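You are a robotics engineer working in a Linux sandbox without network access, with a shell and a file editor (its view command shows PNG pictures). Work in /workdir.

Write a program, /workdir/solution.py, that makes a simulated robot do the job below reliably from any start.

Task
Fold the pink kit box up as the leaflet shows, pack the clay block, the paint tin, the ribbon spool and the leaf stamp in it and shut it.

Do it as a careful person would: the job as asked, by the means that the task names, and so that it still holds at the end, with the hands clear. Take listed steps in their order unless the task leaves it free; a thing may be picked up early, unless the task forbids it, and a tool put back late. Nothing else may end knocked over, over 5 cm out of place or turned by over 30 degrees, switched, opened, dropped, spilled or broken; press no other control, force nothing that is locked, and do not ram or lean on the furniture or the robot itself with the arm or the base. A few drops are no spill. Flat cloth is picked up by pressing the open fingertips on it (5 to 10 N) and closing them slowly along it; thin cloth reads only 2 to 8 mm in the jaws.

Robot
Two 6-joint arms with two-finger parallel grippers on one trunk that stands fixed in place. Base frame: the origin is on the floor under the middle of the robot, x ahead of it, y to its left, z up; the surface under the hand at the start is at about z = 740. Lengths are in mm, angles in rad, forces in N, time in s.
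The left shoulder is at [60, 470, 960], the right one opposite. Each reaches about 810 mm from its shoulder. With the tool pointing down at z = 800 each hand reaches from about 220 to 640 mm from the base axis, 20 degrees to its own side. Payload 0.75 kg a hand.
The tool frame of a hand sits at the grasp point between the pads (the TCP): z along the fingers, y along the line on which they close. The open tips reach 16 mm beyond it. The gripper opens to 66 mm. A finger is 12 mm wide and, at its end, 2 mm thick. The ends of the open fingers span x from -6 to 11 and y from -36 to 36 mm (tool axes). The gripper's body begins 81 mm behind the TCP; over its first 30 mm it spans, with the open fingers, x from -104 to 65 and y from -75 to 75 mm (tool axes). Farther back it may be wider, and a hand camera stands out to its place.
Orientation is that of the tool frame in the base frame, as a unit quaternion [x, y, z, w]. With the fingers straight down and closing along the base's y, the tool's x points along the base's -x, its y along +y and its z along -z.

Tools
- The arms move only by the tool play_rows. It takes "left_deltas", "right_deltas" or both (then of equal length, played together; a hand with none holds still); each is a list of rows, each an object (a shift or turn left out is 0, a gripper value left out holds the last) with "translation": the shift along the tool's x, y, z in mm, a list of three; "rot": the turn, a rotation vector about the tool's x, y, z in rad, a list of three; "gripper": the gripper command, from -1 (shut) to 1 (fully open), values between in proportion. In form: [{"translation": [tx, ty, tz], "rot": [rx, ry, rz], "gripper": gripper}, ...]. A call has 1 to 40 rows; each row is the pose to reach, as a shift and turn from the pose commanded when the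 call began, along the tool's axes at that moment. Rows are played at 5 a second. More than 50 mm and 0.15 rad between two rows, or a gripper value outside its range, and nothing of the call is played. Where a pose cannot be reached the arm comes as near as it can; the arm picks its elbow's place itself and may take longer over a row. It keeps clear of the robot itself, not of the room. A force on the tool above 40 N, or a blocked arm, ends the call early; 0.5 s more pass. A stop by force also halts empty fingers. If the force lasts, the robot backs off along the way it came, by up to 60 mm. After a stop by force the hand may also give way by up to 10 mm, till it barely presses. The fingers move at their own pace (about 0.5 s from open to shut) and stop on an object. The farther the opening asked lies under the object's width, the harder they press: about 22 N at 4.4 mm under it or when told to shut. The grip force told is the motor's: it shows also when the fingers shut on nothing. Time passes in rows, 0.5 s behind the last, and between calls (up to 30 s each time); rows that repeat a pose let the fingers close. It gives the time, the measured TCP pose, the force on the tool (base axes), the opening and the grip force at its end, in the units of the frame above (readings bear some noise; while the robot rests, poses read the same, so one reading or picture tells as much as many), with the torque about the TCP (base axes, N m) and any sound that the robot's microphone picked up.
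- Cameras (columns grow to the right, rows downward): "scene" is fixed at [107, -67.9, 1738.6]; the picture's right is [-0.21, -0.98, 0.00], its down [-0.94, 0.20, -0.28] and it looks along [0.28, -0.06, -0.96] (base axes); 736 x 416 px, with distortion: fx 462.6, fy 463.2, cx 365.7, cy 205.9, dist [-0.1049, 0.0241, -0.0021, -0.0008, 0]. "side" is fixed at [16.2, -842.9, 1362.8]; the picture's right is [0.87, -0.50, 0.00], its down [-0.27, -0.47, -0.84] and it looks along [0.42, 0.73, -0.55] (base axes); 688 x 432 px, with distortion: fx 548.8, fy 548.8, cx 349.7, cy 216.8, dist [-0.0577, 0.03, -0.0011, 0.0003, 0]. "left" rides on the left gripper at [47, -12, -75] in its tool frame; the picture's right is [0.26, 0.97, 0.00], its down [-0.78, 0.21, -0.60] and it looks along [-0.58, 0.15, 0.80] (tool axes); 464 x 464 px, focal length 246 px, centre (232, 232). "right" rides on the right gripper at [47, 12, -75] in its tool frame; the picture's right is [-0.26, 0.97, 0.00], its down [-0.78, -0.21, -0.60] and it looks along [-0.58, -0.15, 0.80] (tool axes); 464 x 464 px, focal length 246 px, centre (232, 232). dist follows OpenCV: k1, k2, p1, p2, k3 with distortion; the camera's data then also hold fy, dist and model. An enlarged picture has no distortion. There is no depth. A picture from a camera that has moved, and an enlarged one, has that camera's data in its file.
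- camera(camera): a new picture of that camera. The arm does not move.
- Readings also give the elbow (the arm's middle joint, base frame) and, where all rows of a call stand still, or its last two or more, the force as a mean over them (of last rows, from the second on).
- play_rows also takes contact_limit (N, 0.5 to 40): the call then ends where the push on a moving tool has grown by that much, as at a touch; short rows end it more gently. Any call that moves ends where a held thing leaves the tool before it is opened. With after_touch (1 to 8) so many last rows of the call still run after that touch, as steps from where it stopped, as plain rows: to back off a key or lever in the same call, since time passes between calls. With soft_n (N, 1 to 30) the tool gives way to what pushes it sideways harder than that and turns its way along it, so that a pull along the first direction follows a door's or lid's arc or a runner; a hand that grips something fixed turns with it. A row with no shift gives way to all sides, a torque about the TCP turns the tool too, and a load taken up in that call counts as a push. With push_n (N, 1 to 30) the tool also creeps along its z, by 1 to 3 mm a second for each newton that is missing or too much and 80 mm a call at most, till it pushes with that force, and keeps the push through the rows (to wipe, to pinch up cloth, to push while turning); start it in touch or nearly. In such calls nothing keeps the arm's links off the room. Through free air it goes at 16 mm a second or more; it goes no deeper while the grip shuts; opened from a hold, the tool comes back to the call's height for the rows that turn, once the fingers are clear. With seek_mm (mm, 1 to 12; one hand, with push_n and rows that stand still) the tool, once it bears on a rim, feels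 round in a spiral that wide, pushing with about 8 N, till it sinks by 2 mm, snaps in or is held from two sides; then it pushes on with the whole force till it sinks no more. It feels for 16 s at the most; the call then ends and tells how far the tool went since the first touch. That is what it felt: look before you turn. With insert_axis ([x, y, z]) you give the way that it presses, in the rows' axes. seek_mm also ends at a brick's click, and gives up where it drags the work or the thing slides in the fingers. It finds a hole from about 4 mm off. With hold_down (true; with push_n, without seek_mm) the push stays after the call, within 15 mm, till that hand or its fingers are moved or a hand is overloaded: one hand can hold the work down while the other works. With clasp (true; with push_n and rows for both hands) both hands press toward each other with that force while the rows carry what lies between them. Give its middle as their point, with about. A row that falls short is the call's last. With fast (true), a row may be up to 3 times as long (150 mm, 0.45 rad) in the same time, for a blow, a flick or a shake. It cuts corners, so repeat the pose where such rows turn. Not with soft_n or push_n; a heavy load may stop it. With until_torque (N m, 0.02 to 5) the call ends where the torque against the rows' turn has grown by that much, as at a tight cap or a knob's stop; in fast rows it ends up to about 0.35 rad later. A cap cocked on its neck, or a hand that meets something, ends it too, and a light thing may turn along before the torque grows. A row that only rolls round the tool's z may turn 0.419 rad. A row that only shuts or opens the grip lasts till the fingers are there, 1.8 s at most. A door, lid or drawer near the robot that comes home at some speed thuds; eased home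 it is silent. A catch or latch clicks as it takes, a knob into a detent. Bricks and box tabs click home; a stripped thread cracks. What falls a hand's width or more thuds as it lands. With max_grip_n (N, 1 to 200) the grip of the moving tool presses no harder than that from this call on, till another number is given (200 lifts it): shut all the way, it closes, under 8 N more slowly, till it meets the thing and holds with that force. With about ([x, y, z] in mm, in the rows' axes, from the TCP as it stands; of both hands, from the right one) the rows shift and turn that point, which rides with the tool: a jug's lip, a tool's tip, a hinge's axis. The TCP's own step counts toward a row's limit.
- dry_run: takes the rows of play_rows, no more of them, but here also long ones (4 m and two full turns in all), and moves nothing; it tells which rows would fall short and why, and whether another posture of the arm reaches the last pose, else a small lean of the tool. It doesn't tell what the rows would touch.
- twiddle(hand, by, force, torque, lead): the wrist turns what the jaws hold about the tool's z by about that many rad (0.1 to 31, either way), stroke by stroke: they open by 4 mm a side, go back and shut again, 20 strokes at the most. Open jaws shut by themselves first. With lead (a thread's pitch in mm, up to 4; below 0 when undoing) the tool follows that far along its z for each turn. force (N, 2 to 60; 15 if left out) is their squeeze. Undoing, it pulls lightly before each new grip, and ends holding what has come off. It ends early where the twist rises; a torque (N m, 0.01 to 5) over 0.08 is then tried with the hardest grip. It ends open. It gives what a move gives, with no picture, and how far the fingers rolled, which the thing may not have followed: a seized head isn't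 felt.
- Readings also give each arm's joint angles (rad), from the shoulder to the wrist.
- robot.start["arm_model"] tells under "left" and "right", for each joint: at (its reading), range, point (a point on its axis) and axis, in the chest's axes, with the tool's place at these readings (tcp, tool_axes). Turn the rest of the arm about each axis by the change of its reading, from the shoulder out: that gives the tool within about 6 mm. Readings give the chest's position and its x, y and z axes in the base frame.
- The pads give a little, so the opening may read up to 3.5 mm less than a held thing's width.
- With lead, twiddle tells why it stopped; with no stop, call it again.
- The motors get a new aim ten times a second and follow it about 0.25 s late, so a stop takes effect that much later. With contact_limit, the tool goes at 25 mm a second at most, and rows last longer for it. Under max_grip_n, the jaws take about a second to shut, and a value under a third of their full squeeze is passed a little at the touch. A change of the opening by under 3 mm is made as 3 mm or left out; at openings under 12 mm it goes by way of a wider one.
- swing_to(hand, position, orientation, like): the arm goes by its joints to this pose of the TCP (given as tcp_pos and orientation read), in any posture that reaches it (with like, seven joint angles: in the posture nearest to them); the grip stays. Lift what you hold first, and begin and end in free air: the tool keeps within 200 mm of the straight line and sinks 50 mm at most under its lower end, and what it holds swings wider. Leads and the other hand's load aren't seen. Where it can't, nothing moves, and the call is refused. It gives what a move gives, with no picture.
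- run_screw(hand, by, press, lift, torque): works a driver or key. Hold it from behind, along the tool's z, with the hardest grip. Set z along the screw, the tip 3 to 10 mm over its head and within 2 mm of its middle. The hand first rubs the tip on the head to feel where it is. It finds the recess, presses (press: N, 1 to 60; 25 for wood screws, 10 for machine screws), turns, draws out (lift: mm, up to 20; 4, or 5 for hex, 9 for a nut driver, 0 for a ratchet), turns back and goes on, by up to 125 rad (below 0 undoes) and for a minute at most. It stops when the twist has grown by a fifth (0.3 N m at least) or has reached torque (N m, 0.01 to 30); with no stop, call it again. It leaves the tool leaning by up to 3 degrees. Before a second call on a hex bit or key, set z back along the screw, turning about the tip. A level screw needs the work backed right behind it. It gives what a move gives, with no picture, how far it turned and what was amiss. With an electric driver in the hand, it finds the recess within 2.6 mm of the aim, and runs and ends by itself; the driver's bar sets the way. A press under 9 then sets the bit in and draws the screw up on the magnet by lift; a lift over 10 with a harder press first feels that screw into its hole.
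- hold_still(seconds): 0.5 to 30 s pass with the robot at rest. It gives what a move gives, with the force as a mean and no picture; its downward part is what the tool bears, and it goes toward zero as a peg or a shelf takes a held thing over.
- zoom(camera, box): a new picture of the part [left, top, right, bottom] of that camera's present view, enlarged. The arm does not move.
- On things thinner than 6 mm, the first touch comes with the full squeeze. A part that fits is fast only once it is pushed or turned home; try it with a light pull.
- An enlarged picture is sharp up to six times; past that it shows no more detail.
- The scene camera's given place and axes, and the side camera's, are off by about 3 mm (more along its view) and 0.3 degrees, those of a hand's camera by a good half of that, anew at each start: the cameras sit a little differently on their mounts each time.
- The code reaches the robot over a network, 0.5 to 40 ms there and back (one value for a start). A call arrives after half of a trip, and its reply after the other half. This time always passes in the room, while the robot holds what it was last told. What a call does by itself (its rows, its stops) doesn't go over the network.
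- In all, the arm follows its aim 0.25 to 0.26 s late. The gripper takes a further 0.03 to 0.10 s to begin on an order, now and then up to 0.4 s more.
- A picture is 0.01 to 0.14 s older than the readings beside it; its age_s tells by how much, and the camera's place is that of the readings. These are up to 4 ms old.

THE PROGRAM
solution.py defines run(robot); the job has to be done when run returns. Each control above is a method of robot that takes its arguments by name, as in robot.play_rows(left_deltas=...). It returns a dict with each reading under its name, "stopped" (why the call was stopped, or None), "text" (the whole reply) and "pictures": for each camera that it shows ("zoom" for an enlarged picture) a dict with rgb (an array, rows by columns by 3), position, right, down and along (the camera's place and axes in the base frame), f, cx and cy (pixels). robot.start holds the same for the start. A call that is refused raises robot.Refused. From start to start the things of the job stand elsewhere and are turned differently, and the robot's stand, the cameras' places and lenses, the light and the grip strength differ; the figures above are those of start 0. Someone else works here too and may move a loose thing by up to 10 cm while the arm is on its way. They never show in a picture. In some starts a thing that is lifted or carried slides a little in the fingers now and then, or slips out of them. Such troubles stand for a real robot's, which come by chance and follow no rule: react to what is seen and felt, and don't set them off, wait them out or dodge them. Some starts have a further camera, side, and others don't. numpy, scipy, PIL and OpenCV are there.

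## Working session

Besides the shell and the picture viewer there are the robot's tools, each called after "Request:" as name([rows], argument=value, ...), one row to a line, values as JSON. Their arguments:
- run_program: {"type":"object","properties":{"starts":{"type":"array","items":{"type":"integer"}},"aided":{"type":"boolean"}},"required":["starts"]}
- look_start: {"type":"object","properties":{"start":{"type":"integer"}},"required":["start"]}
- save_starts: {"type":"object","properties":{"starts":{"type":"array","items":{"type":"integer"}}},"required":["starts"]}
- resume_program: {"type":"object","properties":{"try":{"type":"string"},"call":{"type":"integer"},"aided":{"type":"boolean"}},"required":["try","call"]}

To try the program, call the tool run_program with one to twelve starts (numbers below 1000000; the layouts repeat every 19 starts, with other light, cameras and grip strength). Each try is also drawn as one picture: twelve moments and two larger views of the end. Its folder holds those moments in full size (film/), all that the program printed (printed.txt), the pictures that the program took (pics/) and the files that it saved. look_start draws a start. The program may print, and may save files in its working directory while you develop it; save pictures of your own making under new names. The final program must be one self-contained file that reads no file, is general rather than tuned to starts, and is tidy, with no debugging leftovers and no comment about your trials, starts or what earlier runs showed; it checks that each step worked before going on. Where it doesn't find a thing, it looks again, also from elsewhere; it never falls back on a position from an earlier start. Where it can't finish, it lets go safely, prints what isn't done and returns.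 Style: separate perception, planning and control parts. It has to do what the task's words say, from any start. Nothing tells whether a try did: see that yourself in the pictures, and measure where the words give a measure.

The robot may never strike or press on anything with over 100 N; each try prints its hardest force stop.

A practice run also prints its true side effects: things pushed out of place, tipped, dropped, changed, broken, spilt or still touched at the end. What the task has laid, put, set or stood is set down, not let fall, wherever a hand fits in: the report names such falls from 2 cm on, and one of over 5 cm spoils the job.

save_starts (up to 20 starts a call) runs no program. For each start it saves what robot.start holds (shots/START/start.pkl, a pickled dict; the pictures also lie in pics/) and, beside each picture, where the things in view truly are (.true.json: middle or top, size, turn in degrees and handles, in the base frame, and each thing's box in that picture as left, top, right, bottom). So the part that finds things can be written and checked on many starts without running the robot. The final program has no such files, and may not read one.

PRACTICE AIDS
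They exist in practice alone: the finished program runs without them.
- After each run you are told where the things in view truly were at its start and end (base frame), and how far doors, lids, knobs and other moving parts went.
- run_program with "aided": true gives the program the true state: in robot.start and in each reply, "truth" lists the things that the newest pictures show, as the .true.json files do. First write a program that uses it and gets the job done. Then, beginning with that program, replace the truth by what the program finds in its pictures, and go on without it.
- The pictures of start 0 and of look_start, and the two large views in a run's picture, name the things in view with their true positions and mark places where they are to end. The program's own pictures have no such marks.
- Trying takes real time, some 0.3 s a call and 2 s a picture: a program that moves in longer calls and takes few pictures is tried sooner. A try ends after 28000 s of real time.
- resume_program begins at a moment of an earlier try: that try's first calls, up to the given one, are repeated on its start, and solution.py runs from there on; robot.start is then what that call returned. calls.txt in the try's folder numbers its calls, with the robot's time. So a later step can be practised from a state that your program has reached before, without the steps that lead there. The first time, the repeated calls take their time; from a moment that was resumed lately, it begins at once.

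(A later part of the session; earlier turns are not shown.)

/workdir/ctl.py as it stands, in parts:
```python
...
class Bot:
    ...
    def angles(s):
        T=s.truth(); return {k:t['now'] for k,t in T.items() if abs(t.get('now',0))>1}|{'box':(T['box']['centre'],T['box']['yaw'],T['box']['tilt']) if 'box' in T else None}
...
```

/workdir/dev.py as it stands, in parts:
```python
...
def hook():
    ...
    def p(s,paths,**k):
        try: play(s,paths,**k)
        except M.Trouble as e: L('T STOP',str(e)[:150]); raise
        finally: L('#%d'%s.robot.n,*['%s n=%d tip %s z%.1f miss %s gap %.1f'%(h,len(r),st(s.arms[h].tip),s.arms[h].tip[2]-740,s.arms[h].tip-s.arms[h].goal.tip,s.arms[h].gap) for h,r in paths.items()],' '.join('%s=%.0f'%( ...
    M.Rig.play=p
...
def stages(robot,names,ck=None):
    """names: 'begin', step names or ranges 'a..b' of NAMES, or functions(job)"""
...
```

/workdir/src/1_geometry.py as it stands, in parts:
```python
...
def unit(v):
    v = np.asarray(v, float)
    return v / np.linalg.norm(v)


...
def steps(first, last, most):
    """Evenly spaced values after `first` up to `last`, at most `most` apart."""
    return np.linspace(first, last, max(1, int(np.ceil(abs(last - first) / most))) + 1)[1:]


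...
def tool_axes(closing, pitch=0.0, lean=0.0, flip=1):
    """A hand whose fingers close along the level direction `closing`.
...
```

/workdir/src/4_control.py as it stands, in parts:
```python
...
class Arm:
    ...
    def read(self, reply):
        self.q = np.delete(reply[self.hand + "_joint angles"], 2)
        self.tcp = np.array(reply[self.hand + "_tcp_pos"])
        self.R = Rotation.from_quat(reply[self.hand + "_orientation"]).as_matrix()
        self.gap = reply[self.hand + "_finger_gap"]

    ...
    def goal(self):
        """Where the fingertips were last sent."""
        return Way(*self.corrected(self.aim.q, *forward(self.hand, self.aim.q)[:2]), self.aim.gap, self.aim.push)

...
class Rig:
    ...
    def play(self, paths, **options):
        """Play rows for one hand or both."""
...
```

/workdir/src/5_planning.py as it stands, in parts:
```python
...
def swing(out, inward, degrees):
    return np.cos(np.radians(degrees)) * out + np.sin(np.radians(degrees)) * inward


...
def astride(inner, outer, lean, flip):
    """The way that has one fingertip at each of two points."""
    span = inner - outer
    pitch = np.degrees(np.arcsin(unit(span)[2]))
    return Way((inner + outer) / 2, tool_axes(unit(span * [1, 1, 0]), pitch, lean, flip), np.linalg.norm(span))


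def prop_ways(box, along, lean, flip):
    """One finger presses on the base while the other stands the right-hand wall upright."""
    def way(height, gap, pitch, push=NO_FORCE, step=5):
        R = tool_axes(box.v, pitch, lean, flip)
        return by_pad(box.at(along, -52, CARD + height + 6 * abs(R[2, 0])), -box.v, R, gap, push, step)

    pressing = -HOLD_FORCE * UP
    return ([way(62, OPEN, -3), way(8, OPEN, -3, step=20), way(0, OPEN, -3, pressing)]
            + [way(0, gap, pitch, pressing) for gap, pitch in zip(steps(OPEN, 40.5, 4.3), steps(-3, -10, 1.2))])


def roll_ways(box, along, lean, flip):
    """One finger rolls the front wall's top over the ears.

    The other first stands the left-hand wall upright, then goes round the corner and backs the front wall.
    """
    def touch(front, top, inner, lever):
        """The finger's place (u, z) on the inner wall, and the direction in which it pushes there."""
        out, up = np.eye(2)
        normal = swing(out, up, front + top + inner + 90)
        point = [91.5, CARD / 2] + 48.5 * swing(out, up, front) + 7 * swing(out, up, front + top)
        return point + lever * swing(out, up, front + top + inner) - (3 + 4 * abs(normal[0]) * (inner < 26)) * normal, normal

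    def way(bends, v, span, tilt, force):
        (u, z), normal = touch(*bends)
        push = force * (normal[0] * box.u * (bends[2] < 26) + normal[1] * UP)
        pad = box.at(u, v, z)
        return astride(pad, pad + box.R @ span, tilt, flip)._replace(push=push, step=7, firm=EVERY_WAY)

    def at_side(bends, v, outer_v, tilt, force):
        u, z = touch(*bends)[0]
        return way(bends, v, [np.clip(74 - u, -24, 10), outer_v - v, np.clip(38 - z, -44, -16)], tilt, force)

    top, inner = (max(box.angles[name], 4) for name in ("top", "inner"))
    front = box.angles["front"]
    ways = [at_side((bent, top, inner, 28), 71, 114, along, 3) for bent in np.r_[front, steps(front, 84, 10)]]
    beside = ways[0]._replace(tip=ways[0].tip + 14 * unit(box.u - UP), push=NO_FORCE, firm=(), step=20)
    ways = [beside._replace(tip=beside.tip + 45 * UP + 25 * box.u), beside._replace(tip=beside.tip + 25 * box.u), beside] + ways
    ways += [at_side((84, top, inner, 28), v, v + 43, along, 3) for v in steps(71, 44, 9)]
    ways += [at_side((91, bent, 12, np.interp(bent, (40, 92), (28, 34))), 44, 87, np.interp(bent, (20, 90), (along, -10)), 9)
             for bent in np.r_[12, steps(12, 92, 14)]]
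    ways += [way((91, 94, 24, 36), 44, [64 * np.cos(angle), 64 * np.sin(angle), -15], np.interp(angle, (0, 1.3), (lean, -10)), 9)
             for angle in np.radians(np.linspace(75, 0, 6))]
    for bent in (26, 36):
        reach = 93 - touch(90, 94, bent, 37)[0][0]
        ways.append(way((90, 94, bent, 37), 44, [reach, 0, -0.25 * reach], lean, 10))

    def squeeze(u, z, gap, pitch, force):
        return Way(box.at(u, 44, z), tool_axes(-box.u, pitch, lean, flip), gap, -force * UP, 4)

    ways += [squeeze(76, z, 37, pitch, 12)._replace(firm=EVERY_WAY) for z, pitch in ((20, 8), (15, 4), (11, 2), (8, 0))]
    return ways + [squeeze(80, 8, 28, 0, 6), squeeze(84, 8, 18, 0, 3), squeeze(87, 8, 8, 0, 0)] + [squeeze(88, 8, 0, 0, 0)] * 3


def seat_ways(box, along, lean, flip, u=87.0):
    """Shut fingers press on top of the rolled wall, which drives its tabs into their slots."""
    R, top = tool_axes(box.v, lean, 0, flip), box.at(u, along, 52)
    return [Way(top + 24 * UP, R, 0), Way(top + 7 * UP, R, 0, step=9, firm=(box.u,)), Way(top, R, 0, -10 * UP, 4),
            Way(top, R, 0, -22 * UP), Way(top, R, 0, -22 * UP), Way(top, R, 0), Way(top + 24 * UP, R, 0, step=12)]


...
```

```bash
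cd /workdir && python3 - <<'EOF'
p='src/5_planning.py'; s=open(p).read()
old=s[s.index("def roll_ways"):s.index("def seat_ways")]
new='''def roll_ways(box, along, lean, flip):
    """One finger rolls the front wall's top over the ears.

    The other first stands the left-hand wall upright, then goes round the corner and backs the front wall.
    Last both shut low down, and lift a little so that the tabs slide over the base.
    """
    def touch(front, top, inner, lever):
        """The point (u, z) of the inner wall's hinge plane at which the finger pushes, and the push's direction."""
        out, up = np.eye(2)
        point = [91.5, CARD / 2] + 48.5 * swing(out, up, front) + 7 * swing(out, up, front + top)
        return point + lever * swing(out, up, front + top + inner), swing(out, up, front + top + inner + 90)

    def way(bends, v, span, tilt, force, backed=False):
        point, normal = touch(*bends)
        u, z = point - (3 + 4 * abs(normal[0]) * (not backed)) * normal
        pad, push = box.at(u, v, z), force * (normal[0] * box.u * (not backed) + normal[1] * UP)
        return astride(pad, pad + box.R @ span(u, z), tilt, flip)._replace(push=push, step=7, firm=EVERY_WAY)

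    def at_side(bends, v, tilt, force):
        return way(bends, v, lambda u, z: [np.clip(74 - u, -24, 10), 43, np.clip(38 - z, -44, -16)], tilt, force)

    def squeeze(u, z, gap, pitch, force, firm=()):
        return Way(box.at(u, 44, z), tool_axes(-box.u, pitch, lean, flip), gap, -force * UP, 4, firm)

    front, top, inner = (max(box.angles[name], 4) for name in ("front", "top", "inner"))
    lever, force = (np.interp(top + inner, (30, 80), ends) for ends in ((28, 10), (3, 8)))
    ways = [at_side((bent, top, inner, lever), 71, along, force) for bent in np.r_[front, steps(front, 84, 10)]]
    beside = ways[0]._replace(tip=ways[0].tip - 14 * unit(ways[0].push), push=NO_FORCE, firm=(), step=20)
    ways = [beside._replace(tip=beside.tip + 45 * UP + 25 * box.u), beside._replace(tip=beside.tip + 25 * box.u), beside] + ways
    ways += [at_side((84, top, inner, lever), v, along, force) for v in steps(71, 44, 9)]
    ways += [at_side((91, bent, inner + 8, np.interp(bent, (max(top, 40), 92), (lever, 34))), 44,
                     np.interp(bent, (top + 16, 90), (along, -10)), 9) for bent in np.r_[top + 8, steps(top + 8, 92, 14)]]
    rolled = max(inner + 10, 24)
    ways += [way((91, 94, rolled, 36), 44, lambda u, z: [64 * np.cos(angle), 64 * np.sin(angle), -15],
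                 np.interp(angle, (0, 1.3), (lean, -10)), 9) for angle in np.radians(np.linspace(75, 0, 6))]
    ways += [way((90, 94, bent, 37), 44, lambda u, z: [93 - u, 0, (u - 93) / 4], lean, 10, True)
             for bent in (rolled + 2, max(rolled + 2, 36))]
    ways += [squeeze(76, z, 37, pitch, 12, EVERY_WAY) for z, pitch in ((20, 8), (15, 4), (11, 2), (7, 0)) if z < 48 - 0.7 * rolled]
    ways += [squeeze(80, 6, 28, 0, 9, (UP,)), squeeze(84, 6, 18, 0, 6, (UP,)), squeeze(88, 6, 0, 0, 6, (box.v,))]
    return ways + [squeeze(88, 6, 0, 0, 0)._replace(push=8 * box.u + force * UP) for force in (-3, 0, 3, 3, 3)]


'''
s=s.replace(old,new)
s=s.replace("zip(steps(OPEN, 40.5, 4.3), steps(-3, -10, 1.2))","zip(np.linspace(OPEN, 36, 8)[1:], np.linspace(-3, -10, 8)[1:])")
s=s.replace('"""The point (u, z) of the inner wall\'s hinge plane at which the finger pushes, and the push\'s direction."""','"""The point (u, z) of the inner wall at which the finger pushes, and the direction of the push."""')
open(p,'w').write(s)
p='dev.py'; s=open(p).read()
s=s.replace("s.arms[h].tip-s.arms[h].goal.tip,s.arms[h].gap) for","s.arms[h].tip-s.arms[h].goal.tip,s.arms[h].gap)+' F%.0f g%.0f'%(np.linalg.norm(s.robot.last.get(h+'_wrist_force',0)),s.robot.last.get(h+'_gripper_force',0)) for")
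open(p,'w').write(s)
EOF
cat > rl.sh <<'EOF'
#!/bin/bash
# rl.sh run from-pattern : compact log of one hand's moves (H=left|right)
d=$(ls -d /workdir/runs/*$1 | tail -1); o=${O:-right}
awk "/$2/,/${3:-ZZZ}/" $d/log.txt | grep -v "try\|^thing\|^plans" | sed -E "s/  */ /g; s/\[ /[/g; s/ $o n=[0-9]+ tip \[[^]]*\] z[-0-9.]+ miss \[[^]]*\] gap [-0-9.]+ (F[0-9]+) g[-0-9]+/ |\1/; s/(left|right) n=[0-9]+ tip //; s/frontE/E/g; s/a move ended early: stopped in//; s/; the comm.*//; s/\.[0-9]([] ])/\1/g" | cut -c1-${W:-130}
EOF
chmod +x rl.sh
cat > solution.py <<'EOF'
exec(open('/workdir/dev.py').read())
def weak(job): job.rig.play({'left':[job.arms['left'].aim]},max_grip_n=15)
def run(robot):
    job=stages(robot,[sync,weak,'lock_front'],'/workdir/runs/062_start0/ck_front.pkl')
EOF
grep -h "^front cpu" runs/062_start[05]/log.txt | cut -c1-40; python3 tmp/dry.py runs/062_start0/ck_front.pkl roll | tail -1 | cut -c1-80
```

```text
front cpu17 #168 t=424 box [225.9 287.9]
front cpu17 #155 t=379 box [226.  289.9]
roll cpu1 #270 t=104 box [225.9 287.9] 45.5 err [83.3 61.2 -4.5] front=90/-0 top
```

```bash
cd /workdir && cat solution.py && ls runs | tail -3
```

```text
exec(open('/workdir/dev.py').read())
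def weak(job): job.rig.play({'left':[job.arms['left'].aim]},max_grip_n=15)
def run(robot):
    job=stages(robot,[sync,weak,'lock_front'],'/workdir/runs/062_start0/ck_front.pkl')
062_start4
062_start5
062_start6
```

Request:
resume_program(try="062_start0", call=168, aided=true)

```text
start 0: the program ran to its end; ended at 489 s after 53 calls; force stops 0; side effects: none; picture: runs/063_start0/film.png
truly, at the start (base frame, mm): pink kit box middle [307.0, -155.0, 741.0], turned 125.0 degrees; clay block middle [428.0, 95.0, 749.0], turned -58.0 degrees; pink kit box inside top [306.0, -156.0, 743.0], turned 125.0 degrees; paint tin middle [523.0, 59.0, 749.0], turned -125.0 degrees; ribbon spool middle [555.0, -169.0, 749.0], turned -138.0 degrees; leaf stamp middle [591.0, -82.0, 749.0], turned -108.0 degrees; pink kit box right front ear middle [339.0, 3.0, 741.0], turned to -0.0 degrees (shut 90.0, open 0.0); pink kit box wall top middle [424.0, -72.0, 741.0], turned to -0.0 degrees (shut 90.0, open 0.0); pink kit box inner wall middle [446.0, -56.0, 741.0], turned to 0.0 degrees (shut 90.0, open 0.0); pink kit box front wall middle [402.0, -88.0, 741.0], turned to -0.0 degrees (shut 90.0, open 0.0); pink kit box right side middle [243.0, -65.0, 741.0], turned to 0.0 degrees (shut 90.0, open 0.0); pink kit box left side middle [371.0, -245.0, 741.0], turned to 0.0 degrees (shut 90.0, open 0.0); pink kit box left back ear middle [277.0, -312.0, 741.0], turned to 0.0 degrees (shut 90.0, open 0.0); leaflet middle [588.0, -376.0, 873.0], turned -126.0 degrees; pink kit box left front ear middle [467.0, -177.0, 741.0], turned to -0.0 degrees (shut 90.0, open 0.0); pink kit box back wall middle [213.0, -222.0, 741.0], turned to -0.0 degrees (shut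 90.0, open 0.0)
truly, at the end (base frame, mm): pink kit box middle [369.0, -40.0, 742.0], turned 134.0 degrees; clay block middle [518.0, 262.0, 749.0], turned -178.0 degrees; pink kit box inside top [368.0, -41.0, 743.0], turned 134.0 degrees; paint tin middle [587.0, 192.0, 749.0], turned -63.0 degrees; ribbon spool middle [555.0, -169.0, 749.0], turned -138.0 degrees; leaf stamp middle [591.0, -82.0, 749.0], turned -108.0 degrees; pink kit box wall top middle [432.0, 22.0, 791.0], turned to 69.8 degrees (shut 90.0, open 0.0); pink kit box inner wall middle [430.0, 19.0, 768.0], turned to 108.1 degrees (shut 90.0, open 0.0); pink kit box right front ear middle [392.0, 63.0, 766.0], turned to 89.9 degrees (shut 90.0, open 0.0); pink kit box front wall middle [435.0, 24.0, 766.0], turned to 89.8 degrees (shut 90.0, open 0.0); pink kit box left side middle [430.0, -102.0, 766.0], turned to 90.7 degrees (shut 90.0, open 0.0); pink kit box left back ear middle [348.0, -183.0, 765.0], turned to -1.2 degrees (shut 90.0, open 0.0); pink kit box left front ear middle [472.0, -19.0, 765.0], turned to 89.6 degrees (shut 90.0, open 0.0); pink kit box right side middle [308.0, 22.0, 766.0], turned to 88.2 degrees (shut 90.0, open 0.0); pink kit box back wall middle [287.0, -121.0, 741.0], turned to -0.0 degrees (shut 90.0, open 0.0); pink kit box right back ear middle [226.0, -59.0, 765.0], turned to 0.3 degrees (shut 90.0, open 0.0)
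truly, parts that move: pink kit box right front ear turns from 90 (shut) to 0 (open) degrees: -0 at the start, -0 to 102.1 on the way, 89.9 at the end; pink kit box wall top turns from 90 (shut) to 0 (open) degrees: -0 at the start, -0 to 98.2 on the way, 69.8 at the end; pink kit box inner wall turns from 90 (shut) to 0 (open) degrees: 0 at the start, 0 to 108.4 on the way, 108.1 at the end; pink kit box front wall turns from 90 (shut) to 0 (open) degrees: -0 at the start, -0.1 to 96.4 on the way, 89.8 at the end; pink kit box right side turns from 90 (shut) to 0 (open) degrees: 0 at the start, 0 to 127.7 on the way, 88.2 at the end; pink kit box left side turns from 90 (shut) to 0 (open) degrees: 0 at the start, 0 to 134.9 on the way, 90.7 at the end; pink kit box left back ear turns from 90 (shut) to 0 (open) degrees: 0 at the start, -1.4 to 0.2 on the way, -1.2 at the end; pink kit box left front ear turns from 90 (shut) to 0 (open) degrees: -0 at the start, -1.4 to 102.2 on the way, 89.6 at the end
sync cpu1 #171 t=426 box [225.9 287.8] 45.5 err [-2.8 -0.8 -0.5] 
weak cpu0 #172 t=427 box [225.9 287.8] 45.5 err [-2.8 -0.8 -0.5] 
lock_front cpu1 #221 t=488 box [225.7 289.1] 45.5 err [-5.  -4.8  1.5] front=47/90 top=0/70 inner=0/108 side+=63/88 frontE+=65/90
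```

```bash
cd /workdir && ./rl.sh start0 "STAGE lock_front" | sed -n '7,70p' | grep -v STOP
```

```text
#177 |F24 side-=91 side+=59 E-=88 E+=68 front=45
#178 [361. 194] z49 miss [-1 -0 -0] gap 54 F7 g0 |F23 side-=91 side+=59 E-=88 E+=68 front=54
#179 [350 195] z53 miss [-2 -2 -0] gap 57 F7 g0 |F23 side-=91 side+=59 E-=89 E+=73 front=62
#180 [340 194] z56 miss [-3 -1 -1] gap 62 F8 g0 |F22 side-=91 side+=59 E-=89 E+=78 front=70
#181 [330 194] z59 miss [-2 -0 -2] gap 66 F8 g0 |F22 side-=91 side+=59 E-=89 E+=82 front=77 top=2
#182 [316 195] z60 miss [-3 -0 -4] gap 66 F9 g0 |F22 side-=91 side+=59 E-=90 E+=87 front=86 top=3
#183 [315 205] z65 miss [-3 -1 -0] gap 66 F7 g0 |F21 side-=91 side+=68 E-=90 E+=88 front=86 top=3 inner=2
#184 [316. 213] z64 miss [-3 -2. 0] gap 66 F7 g0 |F21 side-=91 side+=78 E-=90 E+=89 front=86 top=3 inner=2
#185 [316 223] z63 miss [-3 -2 0] gap 66 F10 g0 |F22 side-=91 side+=90 E-=90 E+=89 front=86 top=3 inner=2
#186 [302 222] z61 miss [-5 -3 -1] gap 62 F7 g1 |F21 side-=92 side+=92 E-=90 E+=90 front=91 top=15 inner=12
#187 [301 221] z58 miss [-5. -2 -1] gap 63 F7 g2 |F20 side-=92 side+=92 E-=90 E+=90 front=91 top=22 inner=13
#188 [299 220] z54 miss [-5 0. -4. ] gap 58 F8 g1 |F22 side-=92 side+=92 E-=90 E+=90 front=91 top=35 inner=13
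#189 [295 220] z48 miss [-4 2 -9] gap 54 F5 g0 |F17 side-=92 side+=91 E-=90 E+=90 front=91 top=53 inner=12
#190 [294 220] z50 miss [-5. 4 -11. ] gap 55 F5 g1 |F20 side-=92 side+=91 E-=90 E+=90 front=91 top=53 inner=11
#191 [293 220] z50 miss [-5 5 -12] gap 55 F4 g1 |F18 side-=92 side+=91 E-=90 E+=90 front=90 top=53 inner=10
#192 [290. 222] z49 miss [-3 7 -12] gap 51 F6 g1 |F19 side-=92 side+=92 E-=90 E+=90 front=91 top=63 inner=10
#193 [288 223] z49 miss [-0 9 -8. ] gap 47 F14 g1 |F19 side-=91 side+=92 E-=90 E+=90 front=90 top=67 inner=14
#194 [288 223] z49 miss [2 10 -5] gap 48 F19 g3 |F20 side-=91 side+=92 E-=90 E+=90 front=90 top=68 inner=14
#195 [287 224] z47 miss [4 11 -4] gap 48 F16 g3 |F22 side-=92 side+=92 E-=90 E+=90 front=90 top=69 inner=15
#196 [282 223] z37 miss [3 10 -4] gap 48 F9 g3 |F21 side-=92 side+=92 E-=90 E+=90 front=90 top=71 inner=33
#197 [281 219] z31 miss [5 5. -2] gap 66 F6 g0 |F22 side-=92 side+=89 E-=90 E+=90 front=90 top=83 inner=28
#198 [282 214] z27 miss [3 5 -5. ] gap 66 F9 g0 |F20 side-=92 side+=89 E-=90 E+=90 front=90 top=90 inner=27
#199 [291 215] z27 miss [2 6 -5] gap 66 F9 g1 |F19 side-=92 side+=89 E-=90 E+=90 front=90 top=91 inner=26
#200 [300 219] z28 miss [1 8 -5] gap 66 F10 g0 |F20 side-=92 side+=89 E-=90 E+=89 front=88 top=91 inner=26
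#201 [306 227] z27 miss [2 9 -6] gap 66 F11 g0 |F20 side-=92 side+=89 E-=90 E+=89 front=87 top=92 inner=26
#202 [309 236] z27 miss [4 9 -7] gap 66 F10 g0 |F21 side-=92 side+=89 E-=90 E+=89 front=87 top=92 inner=25
#203 [311 244] z28 miss [5 10 -7] gap 66 F10 g0 |F19 side-=92 side+=89 E-=90 E+=89 front=87 top=92 inner=24
#204 [299 246] z27 miss [6 9 -7] gap 42 F8 g6 |F19 side-=91 side+=90 E-=90 E+=93 front=90 top=92 inner=26
#205 [301. 243.] z20 miss [-0 -0 0] gap 40 F6 g4 |F7 side-=91 side+=90 E-=90 E+=90 front=90 top=98 inner=30
#206 [300. 245] z25 miss [-0 0 -0] gap 39 F7 g3 |F6 side-=91 side+=90 E-=90 E+=90 front=90 top=96 inner=26
#207 [300 246] z24 miss [6 7 -6] gap 39 F10 g3 |F12 side-=90 side+=90 E-=90 E+=90 front=90 top=97 inner=28
#208 [301. 246.] z21 miss [-0 -0 -0] gap 36 F5 g4 |F7 side-=90 side+=90 E-=90 E+=90 front=90 top=98 inner=34
#209 [300 244. ] z21 miss [3 7 -5] gap 35 F10 g3 |F14 side-=90 side+=90 E-=90 E+=90 front=90 top=98 inner=35
#210 [300 244] z21 miss [3 6 0] gap 36 F15 g3 |F14 side-=91 side+=90 E-=90 E+=90 front=90 top=98 inner=36
#211 [300 246. ] z19 miss [3 4 2] gap 35 F8 g3 |F15 side-=91 side+=90 E-=90 E+=90 front=90 top=98 inner=38
#212 [300 246] z16 miss [4. 3 2] gap 35 F8 g2 |F15 side-=91 side+=90 E-=90 E+=90 front=90 top=98 inner=41
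#213 [300 244] z12 miss [2 3 3] gap 35 F7 g2 |F14 side-=91 side+=90 E-=90 E+=90 front=90 top=98 inner=45
#214 [300 247] z8 miss [3 0 4. ] gap 36 F12 g2 |F14 side-=91 side+=90 E-=90 E+=90 front=90 top=98 inner=48
#215 [304 246] z7 miss [-0 -0. 0] gap 26 F5 g4 |F7 side-=91 side+=90 E-=90 E+=90 front=90 top=97 inner=59
#216 [303 245. ] z7 miss [2 -0 4] gap 26 F8 g4 |F12 side-=91 side+=90 E-=90 E+=90 front=90 top=97 inner=60
#217 [304 244] z7 miss [0 -2 5] gap 24 F6 g13 |F14 side-=91 side+=90 E-=90 E+=90 front=89 top=96 inner=63
#218 [304 244] z7 miss [-2 -4 6. ] gap 24 F13 g12 |F15 side-=91 side+=90 E-=90 E+=90 front=89 top=95 inner=64
#219 [313 250] z16 miss [4 -4 10] gap 18 F14 g11 |F16 side-=90 side+=89 E-=90 E+=90 front=89 top=82 inner=84 back=2
#220 [310 255] z88 miss [1 -5 14] gap 29 F3 g0 side-=91 side+=88 E-=90 E+=90 front=90 top=70 inner=108
#221 |F5 side-=91 side+=88 E-=90 E+=90 front=90 top=70 inner=108
```

```bash
cd /workdir && ls && wc -l src/*.py
```

```text
__pycache__
ctl.py
dev.py
exp.py
kin.py
lib0.py
old
pics
rl.sh
runs
sheet.py
shots
solution.py
src
start0
tl.sh
tmp
   311 src/1_geometry.py
   195 src/2_vision.py
   270 src/3_belief.py
   239 src/4_control.py
   692 src/5_planning.py
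   370 src/6_job.py
  2077 total
```

```bash
cd /workdir && cat dev.py && cat tmp/full.py && cat tl.sh rl.sh
```

```text
"""development harness: runs stages of the job from src/, with checkpoints and comparisons with the truth"""
import glob,pickle,copy,os,sys,time,traceback,types
M=types.ModuleType('job'); sys.modules['job']=M
exec(compile(''.join(open(f).read() for f in sorted(glob.glob('/workdir/src/[1-9]*.py'))),'ALL','exec'),M.__dict__)
globals().update({k:v for k,v in M.__dict__.items() if not k.startswith('__')})
np.set_printoptions(precision=1,suppress=True,linewidth=220)
TN={'side-':'left side','side+':'right side','front ear-':'left front ear','front ear+':'right front ear','back ear-':'left back ear','back ear+':'right back ear','front':'front wall','top':'wall top','inner':'inner wall','back':'back wall','lid':'lid','wing-':'left lid wing','wing+':'right lid wing','flap':'lid flap'}
class Proxy:
    def __init__(s,r,n=0): s.r=r; s.n=n; s.start=r.start; s.Refused=r.Refused; s.truth={}; s.time=0; s.note(r.start); s.log=open('log.txt','a')
    def note(s,rep):
        for t in rep.get('truth') or []: s.truth[t['name']]=t
        s.time=rep.get('time',s.time); s.last=rep
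    def __getattr__(s,k):
        def f(*a,**kw):
            s.n+=1; rep=getattr(s.r,k)(*a,**kw); s.note(rep)
            for l in rep.get('text','').split('\n'):
                if l.startswith('heard'): (L if 'click' in l else print)('   [%d] %s'%(s.n,l[:110]))
            return rep
        return f
def L(*a): print(*a,file=open('log.txt','a'))
def st(p): return np.array([p@ALONG,p@ACROSS])
def tr(r,k): return r.truth.get('pink kit box '+TN.get(k,'-'),{}).get('now',np.nan)
SEEN={}
def state(job,tag=''):
    r=job.rig.robot; b=job.box; t=r.truth.get('pink kit box'); e=''
    if t: e='err %s'%np.r_[b.origin[:2]-t['centre'][:2],(b.yaw+90-t['yaw']+180)%360-180]
    (L if QUIET else print)(tag,'#%d t=%.0f'%(r.n,r.time),'box',st(b.origin),'%.1f'%b.yaw,e,' '.join('%s=%.0f/%.0f'%(k.replace(' ear','E'),a,tr(r,k)) for k,a in b.angles.items() if (abs(a)>1 or abs(tr(r,k))>2) and (abs(a-SEEN.get(k,(0,0))[0])>2 or abs(tr(r,k)-SEEN.get(k,(0,0))[1])>2)))
    SEEN.update({k:(a,tr(r,k)) for k,a in b.angles.items()})
def save(job,name):
    r=job.rig.robot; job.rig.robot=None; pickle.dump((job,r.n),open(f'ck_{name}.pkl','wb')); job.rig.robot=r
def load(robot,path):
    job,n=pickle.load(open(path,'rb')); job.rig.robot=Proxy(robot,n); job.rig.__dict__.setdefault('clicks',0)
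    if 'scene' not in job.__dict__:
        job.scene=M.Scene(); job.scene.belief,job.scene.loose,job.scene.leaflet=job.belief,job.things,job.leaflet; job.back_raised=False
    if 'things' in job.scene.__dict__:
        job.scene.loose,job.scene.packed={},{}
        for t in job.scene.__dict__.pop('things').values(): job.scene.note(t)
    SEEN.update({k:(a,np.nan) for k,a in job.box.angles.items()}); return job
def hook():
    obs=M.Belief.observe; ch=M.Belief.choose; inside=[]
    def observe(s,shot):
        f=obs(s,shot); L('  try' if inside else 'look',shot.camera,f.matched,round(f.share,2),'sur %.1f'%f.surprise,*(['misfit',misfit(s.corrected(shot),s.box)] if inside else [f.values[:3],np.degrees(f.values[3:6])]),f.values[6:],'' if f.good else 'POOR'); return f
    M.Belief.observe=observe
    def choose(s,shots,g):
        inside.append(1); r=ch(s,shots,g); inside.pop(); L('chose',r,len(g),{k:round(s.box.angles[k]) for x in g for k in x}); return r
    M.Belief.choose=choose
    sh=M.Scene.shows
    def shows(s,shot,folds):
        v=s.belief.corrected(shot); b=s.box; r=sh(s,shot,folds)
        L('shows',r,{k:round(a) for k,a in folds.items()},[int(misfit(v,b.bent({n:b.angles[n]+p*(a-b.angles[n]) for n,a in folds.items()}))) for p in (0,.15,.3,.6,.8,1,1.2)]); return r
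    M.Scene.shows=shows
    play=M.Rig.play
    def p(s,paths,**k):
        try: play(s,paths,**k)
        except M.Trouble as e: L('T STOP',str(e)[:150]); raise
        finally: L('#%d'%s.robot.n,*['%s n=%d tip %s z%.1f miss %s gap %.1f'%(h,len(r),st(s.arms[h].tip),s.arms[h].tip[2]-740,s.arms[h].tip-s.arms[h].goal.tip,s.arms[h].gap)+' F%.0f g%.0f'%(np.linalg.norm(s.robot.last.get(h+'_wrist_force',0)),s.robot.last.get(h+'_gripper_force',0)) for h,r in paths.items()],' '.join('%s=%.0f'%(k.replace(' ear','E'),tr(s.robot,k)) for k in TN if abs(tr(s.robot,k))>2))
    M.Rig.play=p
    bp=M.best_pair
    def b(f,s):
        L('plans',len(f),len(s)); r=bp(f,s); L('pair',*[(x.hand,getattr(x.ways,'keywords',None)) for x in r]); return r
    M.best_pair=b
    bt=M.plan_transfer
    def t(arms,thing,*a):
        r=bt(arms,thing,*a); L('transfer',thing.name,st(thing.foot),'->',st(r[2].foot),r[0].hand,tuple(r[1]),'%.0f'%(r[2].yaw-thing.yaw)); return r
    M.plan_transfer=t
    ft=M.find_thing
    def f(v,name,*a):
        r=ft(v,name,*a); L('thing',name,a[1],st(r[0].foot),r[0].yaw,'%.2f'%r[1]); return r
    M.find_thing=f
hook()
NAMES='side- side+ fear- fear+ front roll bear- bear+ wing+ wing- flap lift back pack shut'.split()
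QUIET=[]
def stages(robot,names,ck=None):
    """names: 'begin', step names or ranges 'a..b' of NAMES, or functions(job)"""
    job=load(robot,ck) if ck else M.Job(Proxy(robot)); todo=[]
    for n in names: todo+=NAMES[NAMES.index(n.split('..')[0]):NAMES.index(n.split('..')[1])+1] if isinstance(n,str) and '..' in n else [n]
    steps=dict(zip(NAMES,job.steps()))
    try:
        for n in todo:
            t0=time.process_time(); L('STAGE',n)
            if n in steps: job.carry_out(steps[n])
            elif isinstance(n,str): getattr(job,n)()
            else: n(job); n=n.__name__
            state(job,n+' cpu%.0f'%(time.process_time()-t0)); save(job,n)
        if QUIET: print('finished')
    except Exception as e:
        del QUIET[:]; print(e if isinstance(e,M.Trouble) else traceback.format_exc()[-700:]); state(job,'FAILED in %s'%n)
    return job
def why(job,strokes,subject,room):
    for s in strokes:
        ways=s.ways(subject); k=getattr(s.ways,'keywords',{})
        try: rows=[Row(job.arms[s.hand].joints(w.tip,w.R),w.gap,NO_FORCE) for w in ways]
        except Trouble: continue
        q=np.array([r.q for r in rows]); sl=np.minimum(q-JOINT_LOW,JOINT_HIGH-q); i,j=np.unravel_index(sl.argmin(),sl.shape)
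        c,r=job.arms[s.hand].spheres(rows); f=FINGERS
        parts=dict(chest=np.maximum(c[...,0]-CHEST,c[...,2]-880)-15-r,wall=WALL-8-c@ALONG-r,fing=room.for_fingers.query(c[:,:f])[0]-r[:,:f],body=room.for_body.query(c[:,f:])[0]-r[:,f:]-6,table=c[:,f:,2]-740-r[:,f:]-6)
        print(s.hand,{a:b for a,b in k.items() if a not in('size','name','last')},'slack %.2f way%d q%d'%(sl.min(),i,j+1),' '.join('%s %.0f@%d,%d'%(n,p.min(),*np.unravel_index(p.argmin(),p.shape)) for n,p in parts.items() if p.min()<20))
def trace(job,names,chunk=1):
    """from now on strokes run in short calls and are logged"""
    r=job.rig.robot; stroke=M.Rig.stroke.__wrapped__ if hasattr(M.Rig.stroke,'__wrapped__') else M.Rig.stroke; play=M.Rig.play; ctx={}
    def s(rig,hand,ways,holder_=None,shows=None):
        holder=holder_ or OTHER[hand]
        ctx.update(hand=hand,holder=holder,box=job.box,c0=np.array(r.truth['pink kit box']['centre']),h0=rig.arms[holder].tip,y0=r.truth['pink kit box']['yaw'])
        def p(rig,paths,**k):
            for i in range(0,len(paths[hand]),chunk):
                play(rig,{h:x[i:i+chunk] for h,x in paths.items()},**k); A=rig.arms[hand]; b=ctx['box']; t=r.truth['pink kit box']
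                I=lambda v:','.join('%d'%round(x) for x in v); L('T at',I(b.local(A.tip)),'push',I(A.goal.push@b.R),'lag',I((A.goal.tip-A.tip)@b.R),'gap %.0f/%.0f'%(A.aim.gap,A.gap),'|',' '.join('%.0f'%tr(r,n) for n in names),'| box',I((t['centre']-ctx['c0'])@b.R),'%.0f'%(t['yaw']-ctx['y0']),'F %.0f %.0f'%tuple(np.linalg.norm(r.last[h+'_wrist_force']) for h in (hand,holder)))
                if ctx.get('joints') or getattr(M,'JOINTS',0): L('J q',np.round(1000*A.q).astype(int),'err',np.round(1000*(A.q-A.aim.q)).astype(int),'load',np.round(1000*(A.loaded-A.aim.q)).astype(int),'lead',np.round(1000*A.lead).astype(int),'F',np.array(r.last[hand+'_wrist_force'])@b.R)
        M.Rig.play=p
        try: stroke(rig,hand,ways,holder_,shows)
        finally: M.Rig.play=play
    s.__wrapped__=stroke; M.Rig.stroke=s
def untrace(job): M.Rig.stroke=M.Rig.stroke.__wrapped__
def sync(job):
    """a replay may have gone otherwise than the first run: take new bearings"""
    for h in HANDS: job.arms[h].read(job.rig.robot.start); job.arms[h].lose_track(); job.rig.regain_track(h)
    job.survey()
def show(job,tag):
    r=job.rig.robot; job.rig.shoot('scene'); T=r.truth; z=lambda n:T['pink kit box '+n]['centre'][2]
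    L('T',tag,'t=%.0f'%r.time,'lid z',z('lid'),'flap z',z('lid flap'),*['%s=%.1f'%(n,tr(r,n)) for n in ('back','lid','flap','wing-','wing+','back ear+','back ear-')])
exec(open('/workdir/dev.py').read())
QUIET.append(1)
def run(robot):
    job=stages(robot,['begin','side-..shut']); show(job,'end')
grep "${1:-^T\|^look}" $(ls -d /workdir/runs/*${2} | tail -1)/log.txt | sed 's/  */ /g' | cut -c1-${3:-150}
#!/bin/bash
# rl.sh run from-pattern : compact log of one hand's moves (H=left|right)
d=$(ls -d /workdir/runs/*$1 | tail -1); o=${O:-right}
awk "/$2/,/${3:-ZZZ}/" $d/log.txt | grep -v "try\|^thing\|^plans" | sed -E "s/  */ /g; s/\[ /[/g; s/ $o n=[0-9]+ tip \[[^]]*\] z[-0-9.]+ miss \[[^]]*\] gap [-0-9.]+ (F[0-9]+) g[-0-9]+/ |\1/; s/(left|right) n=[0-9]+ tip //; s/frontE/E/g; s/a move ended early: stopped in//; s/; the comm.*//; s/\.[0-9]([] ])/\1/g" | cut -c1-${W:-130}
```

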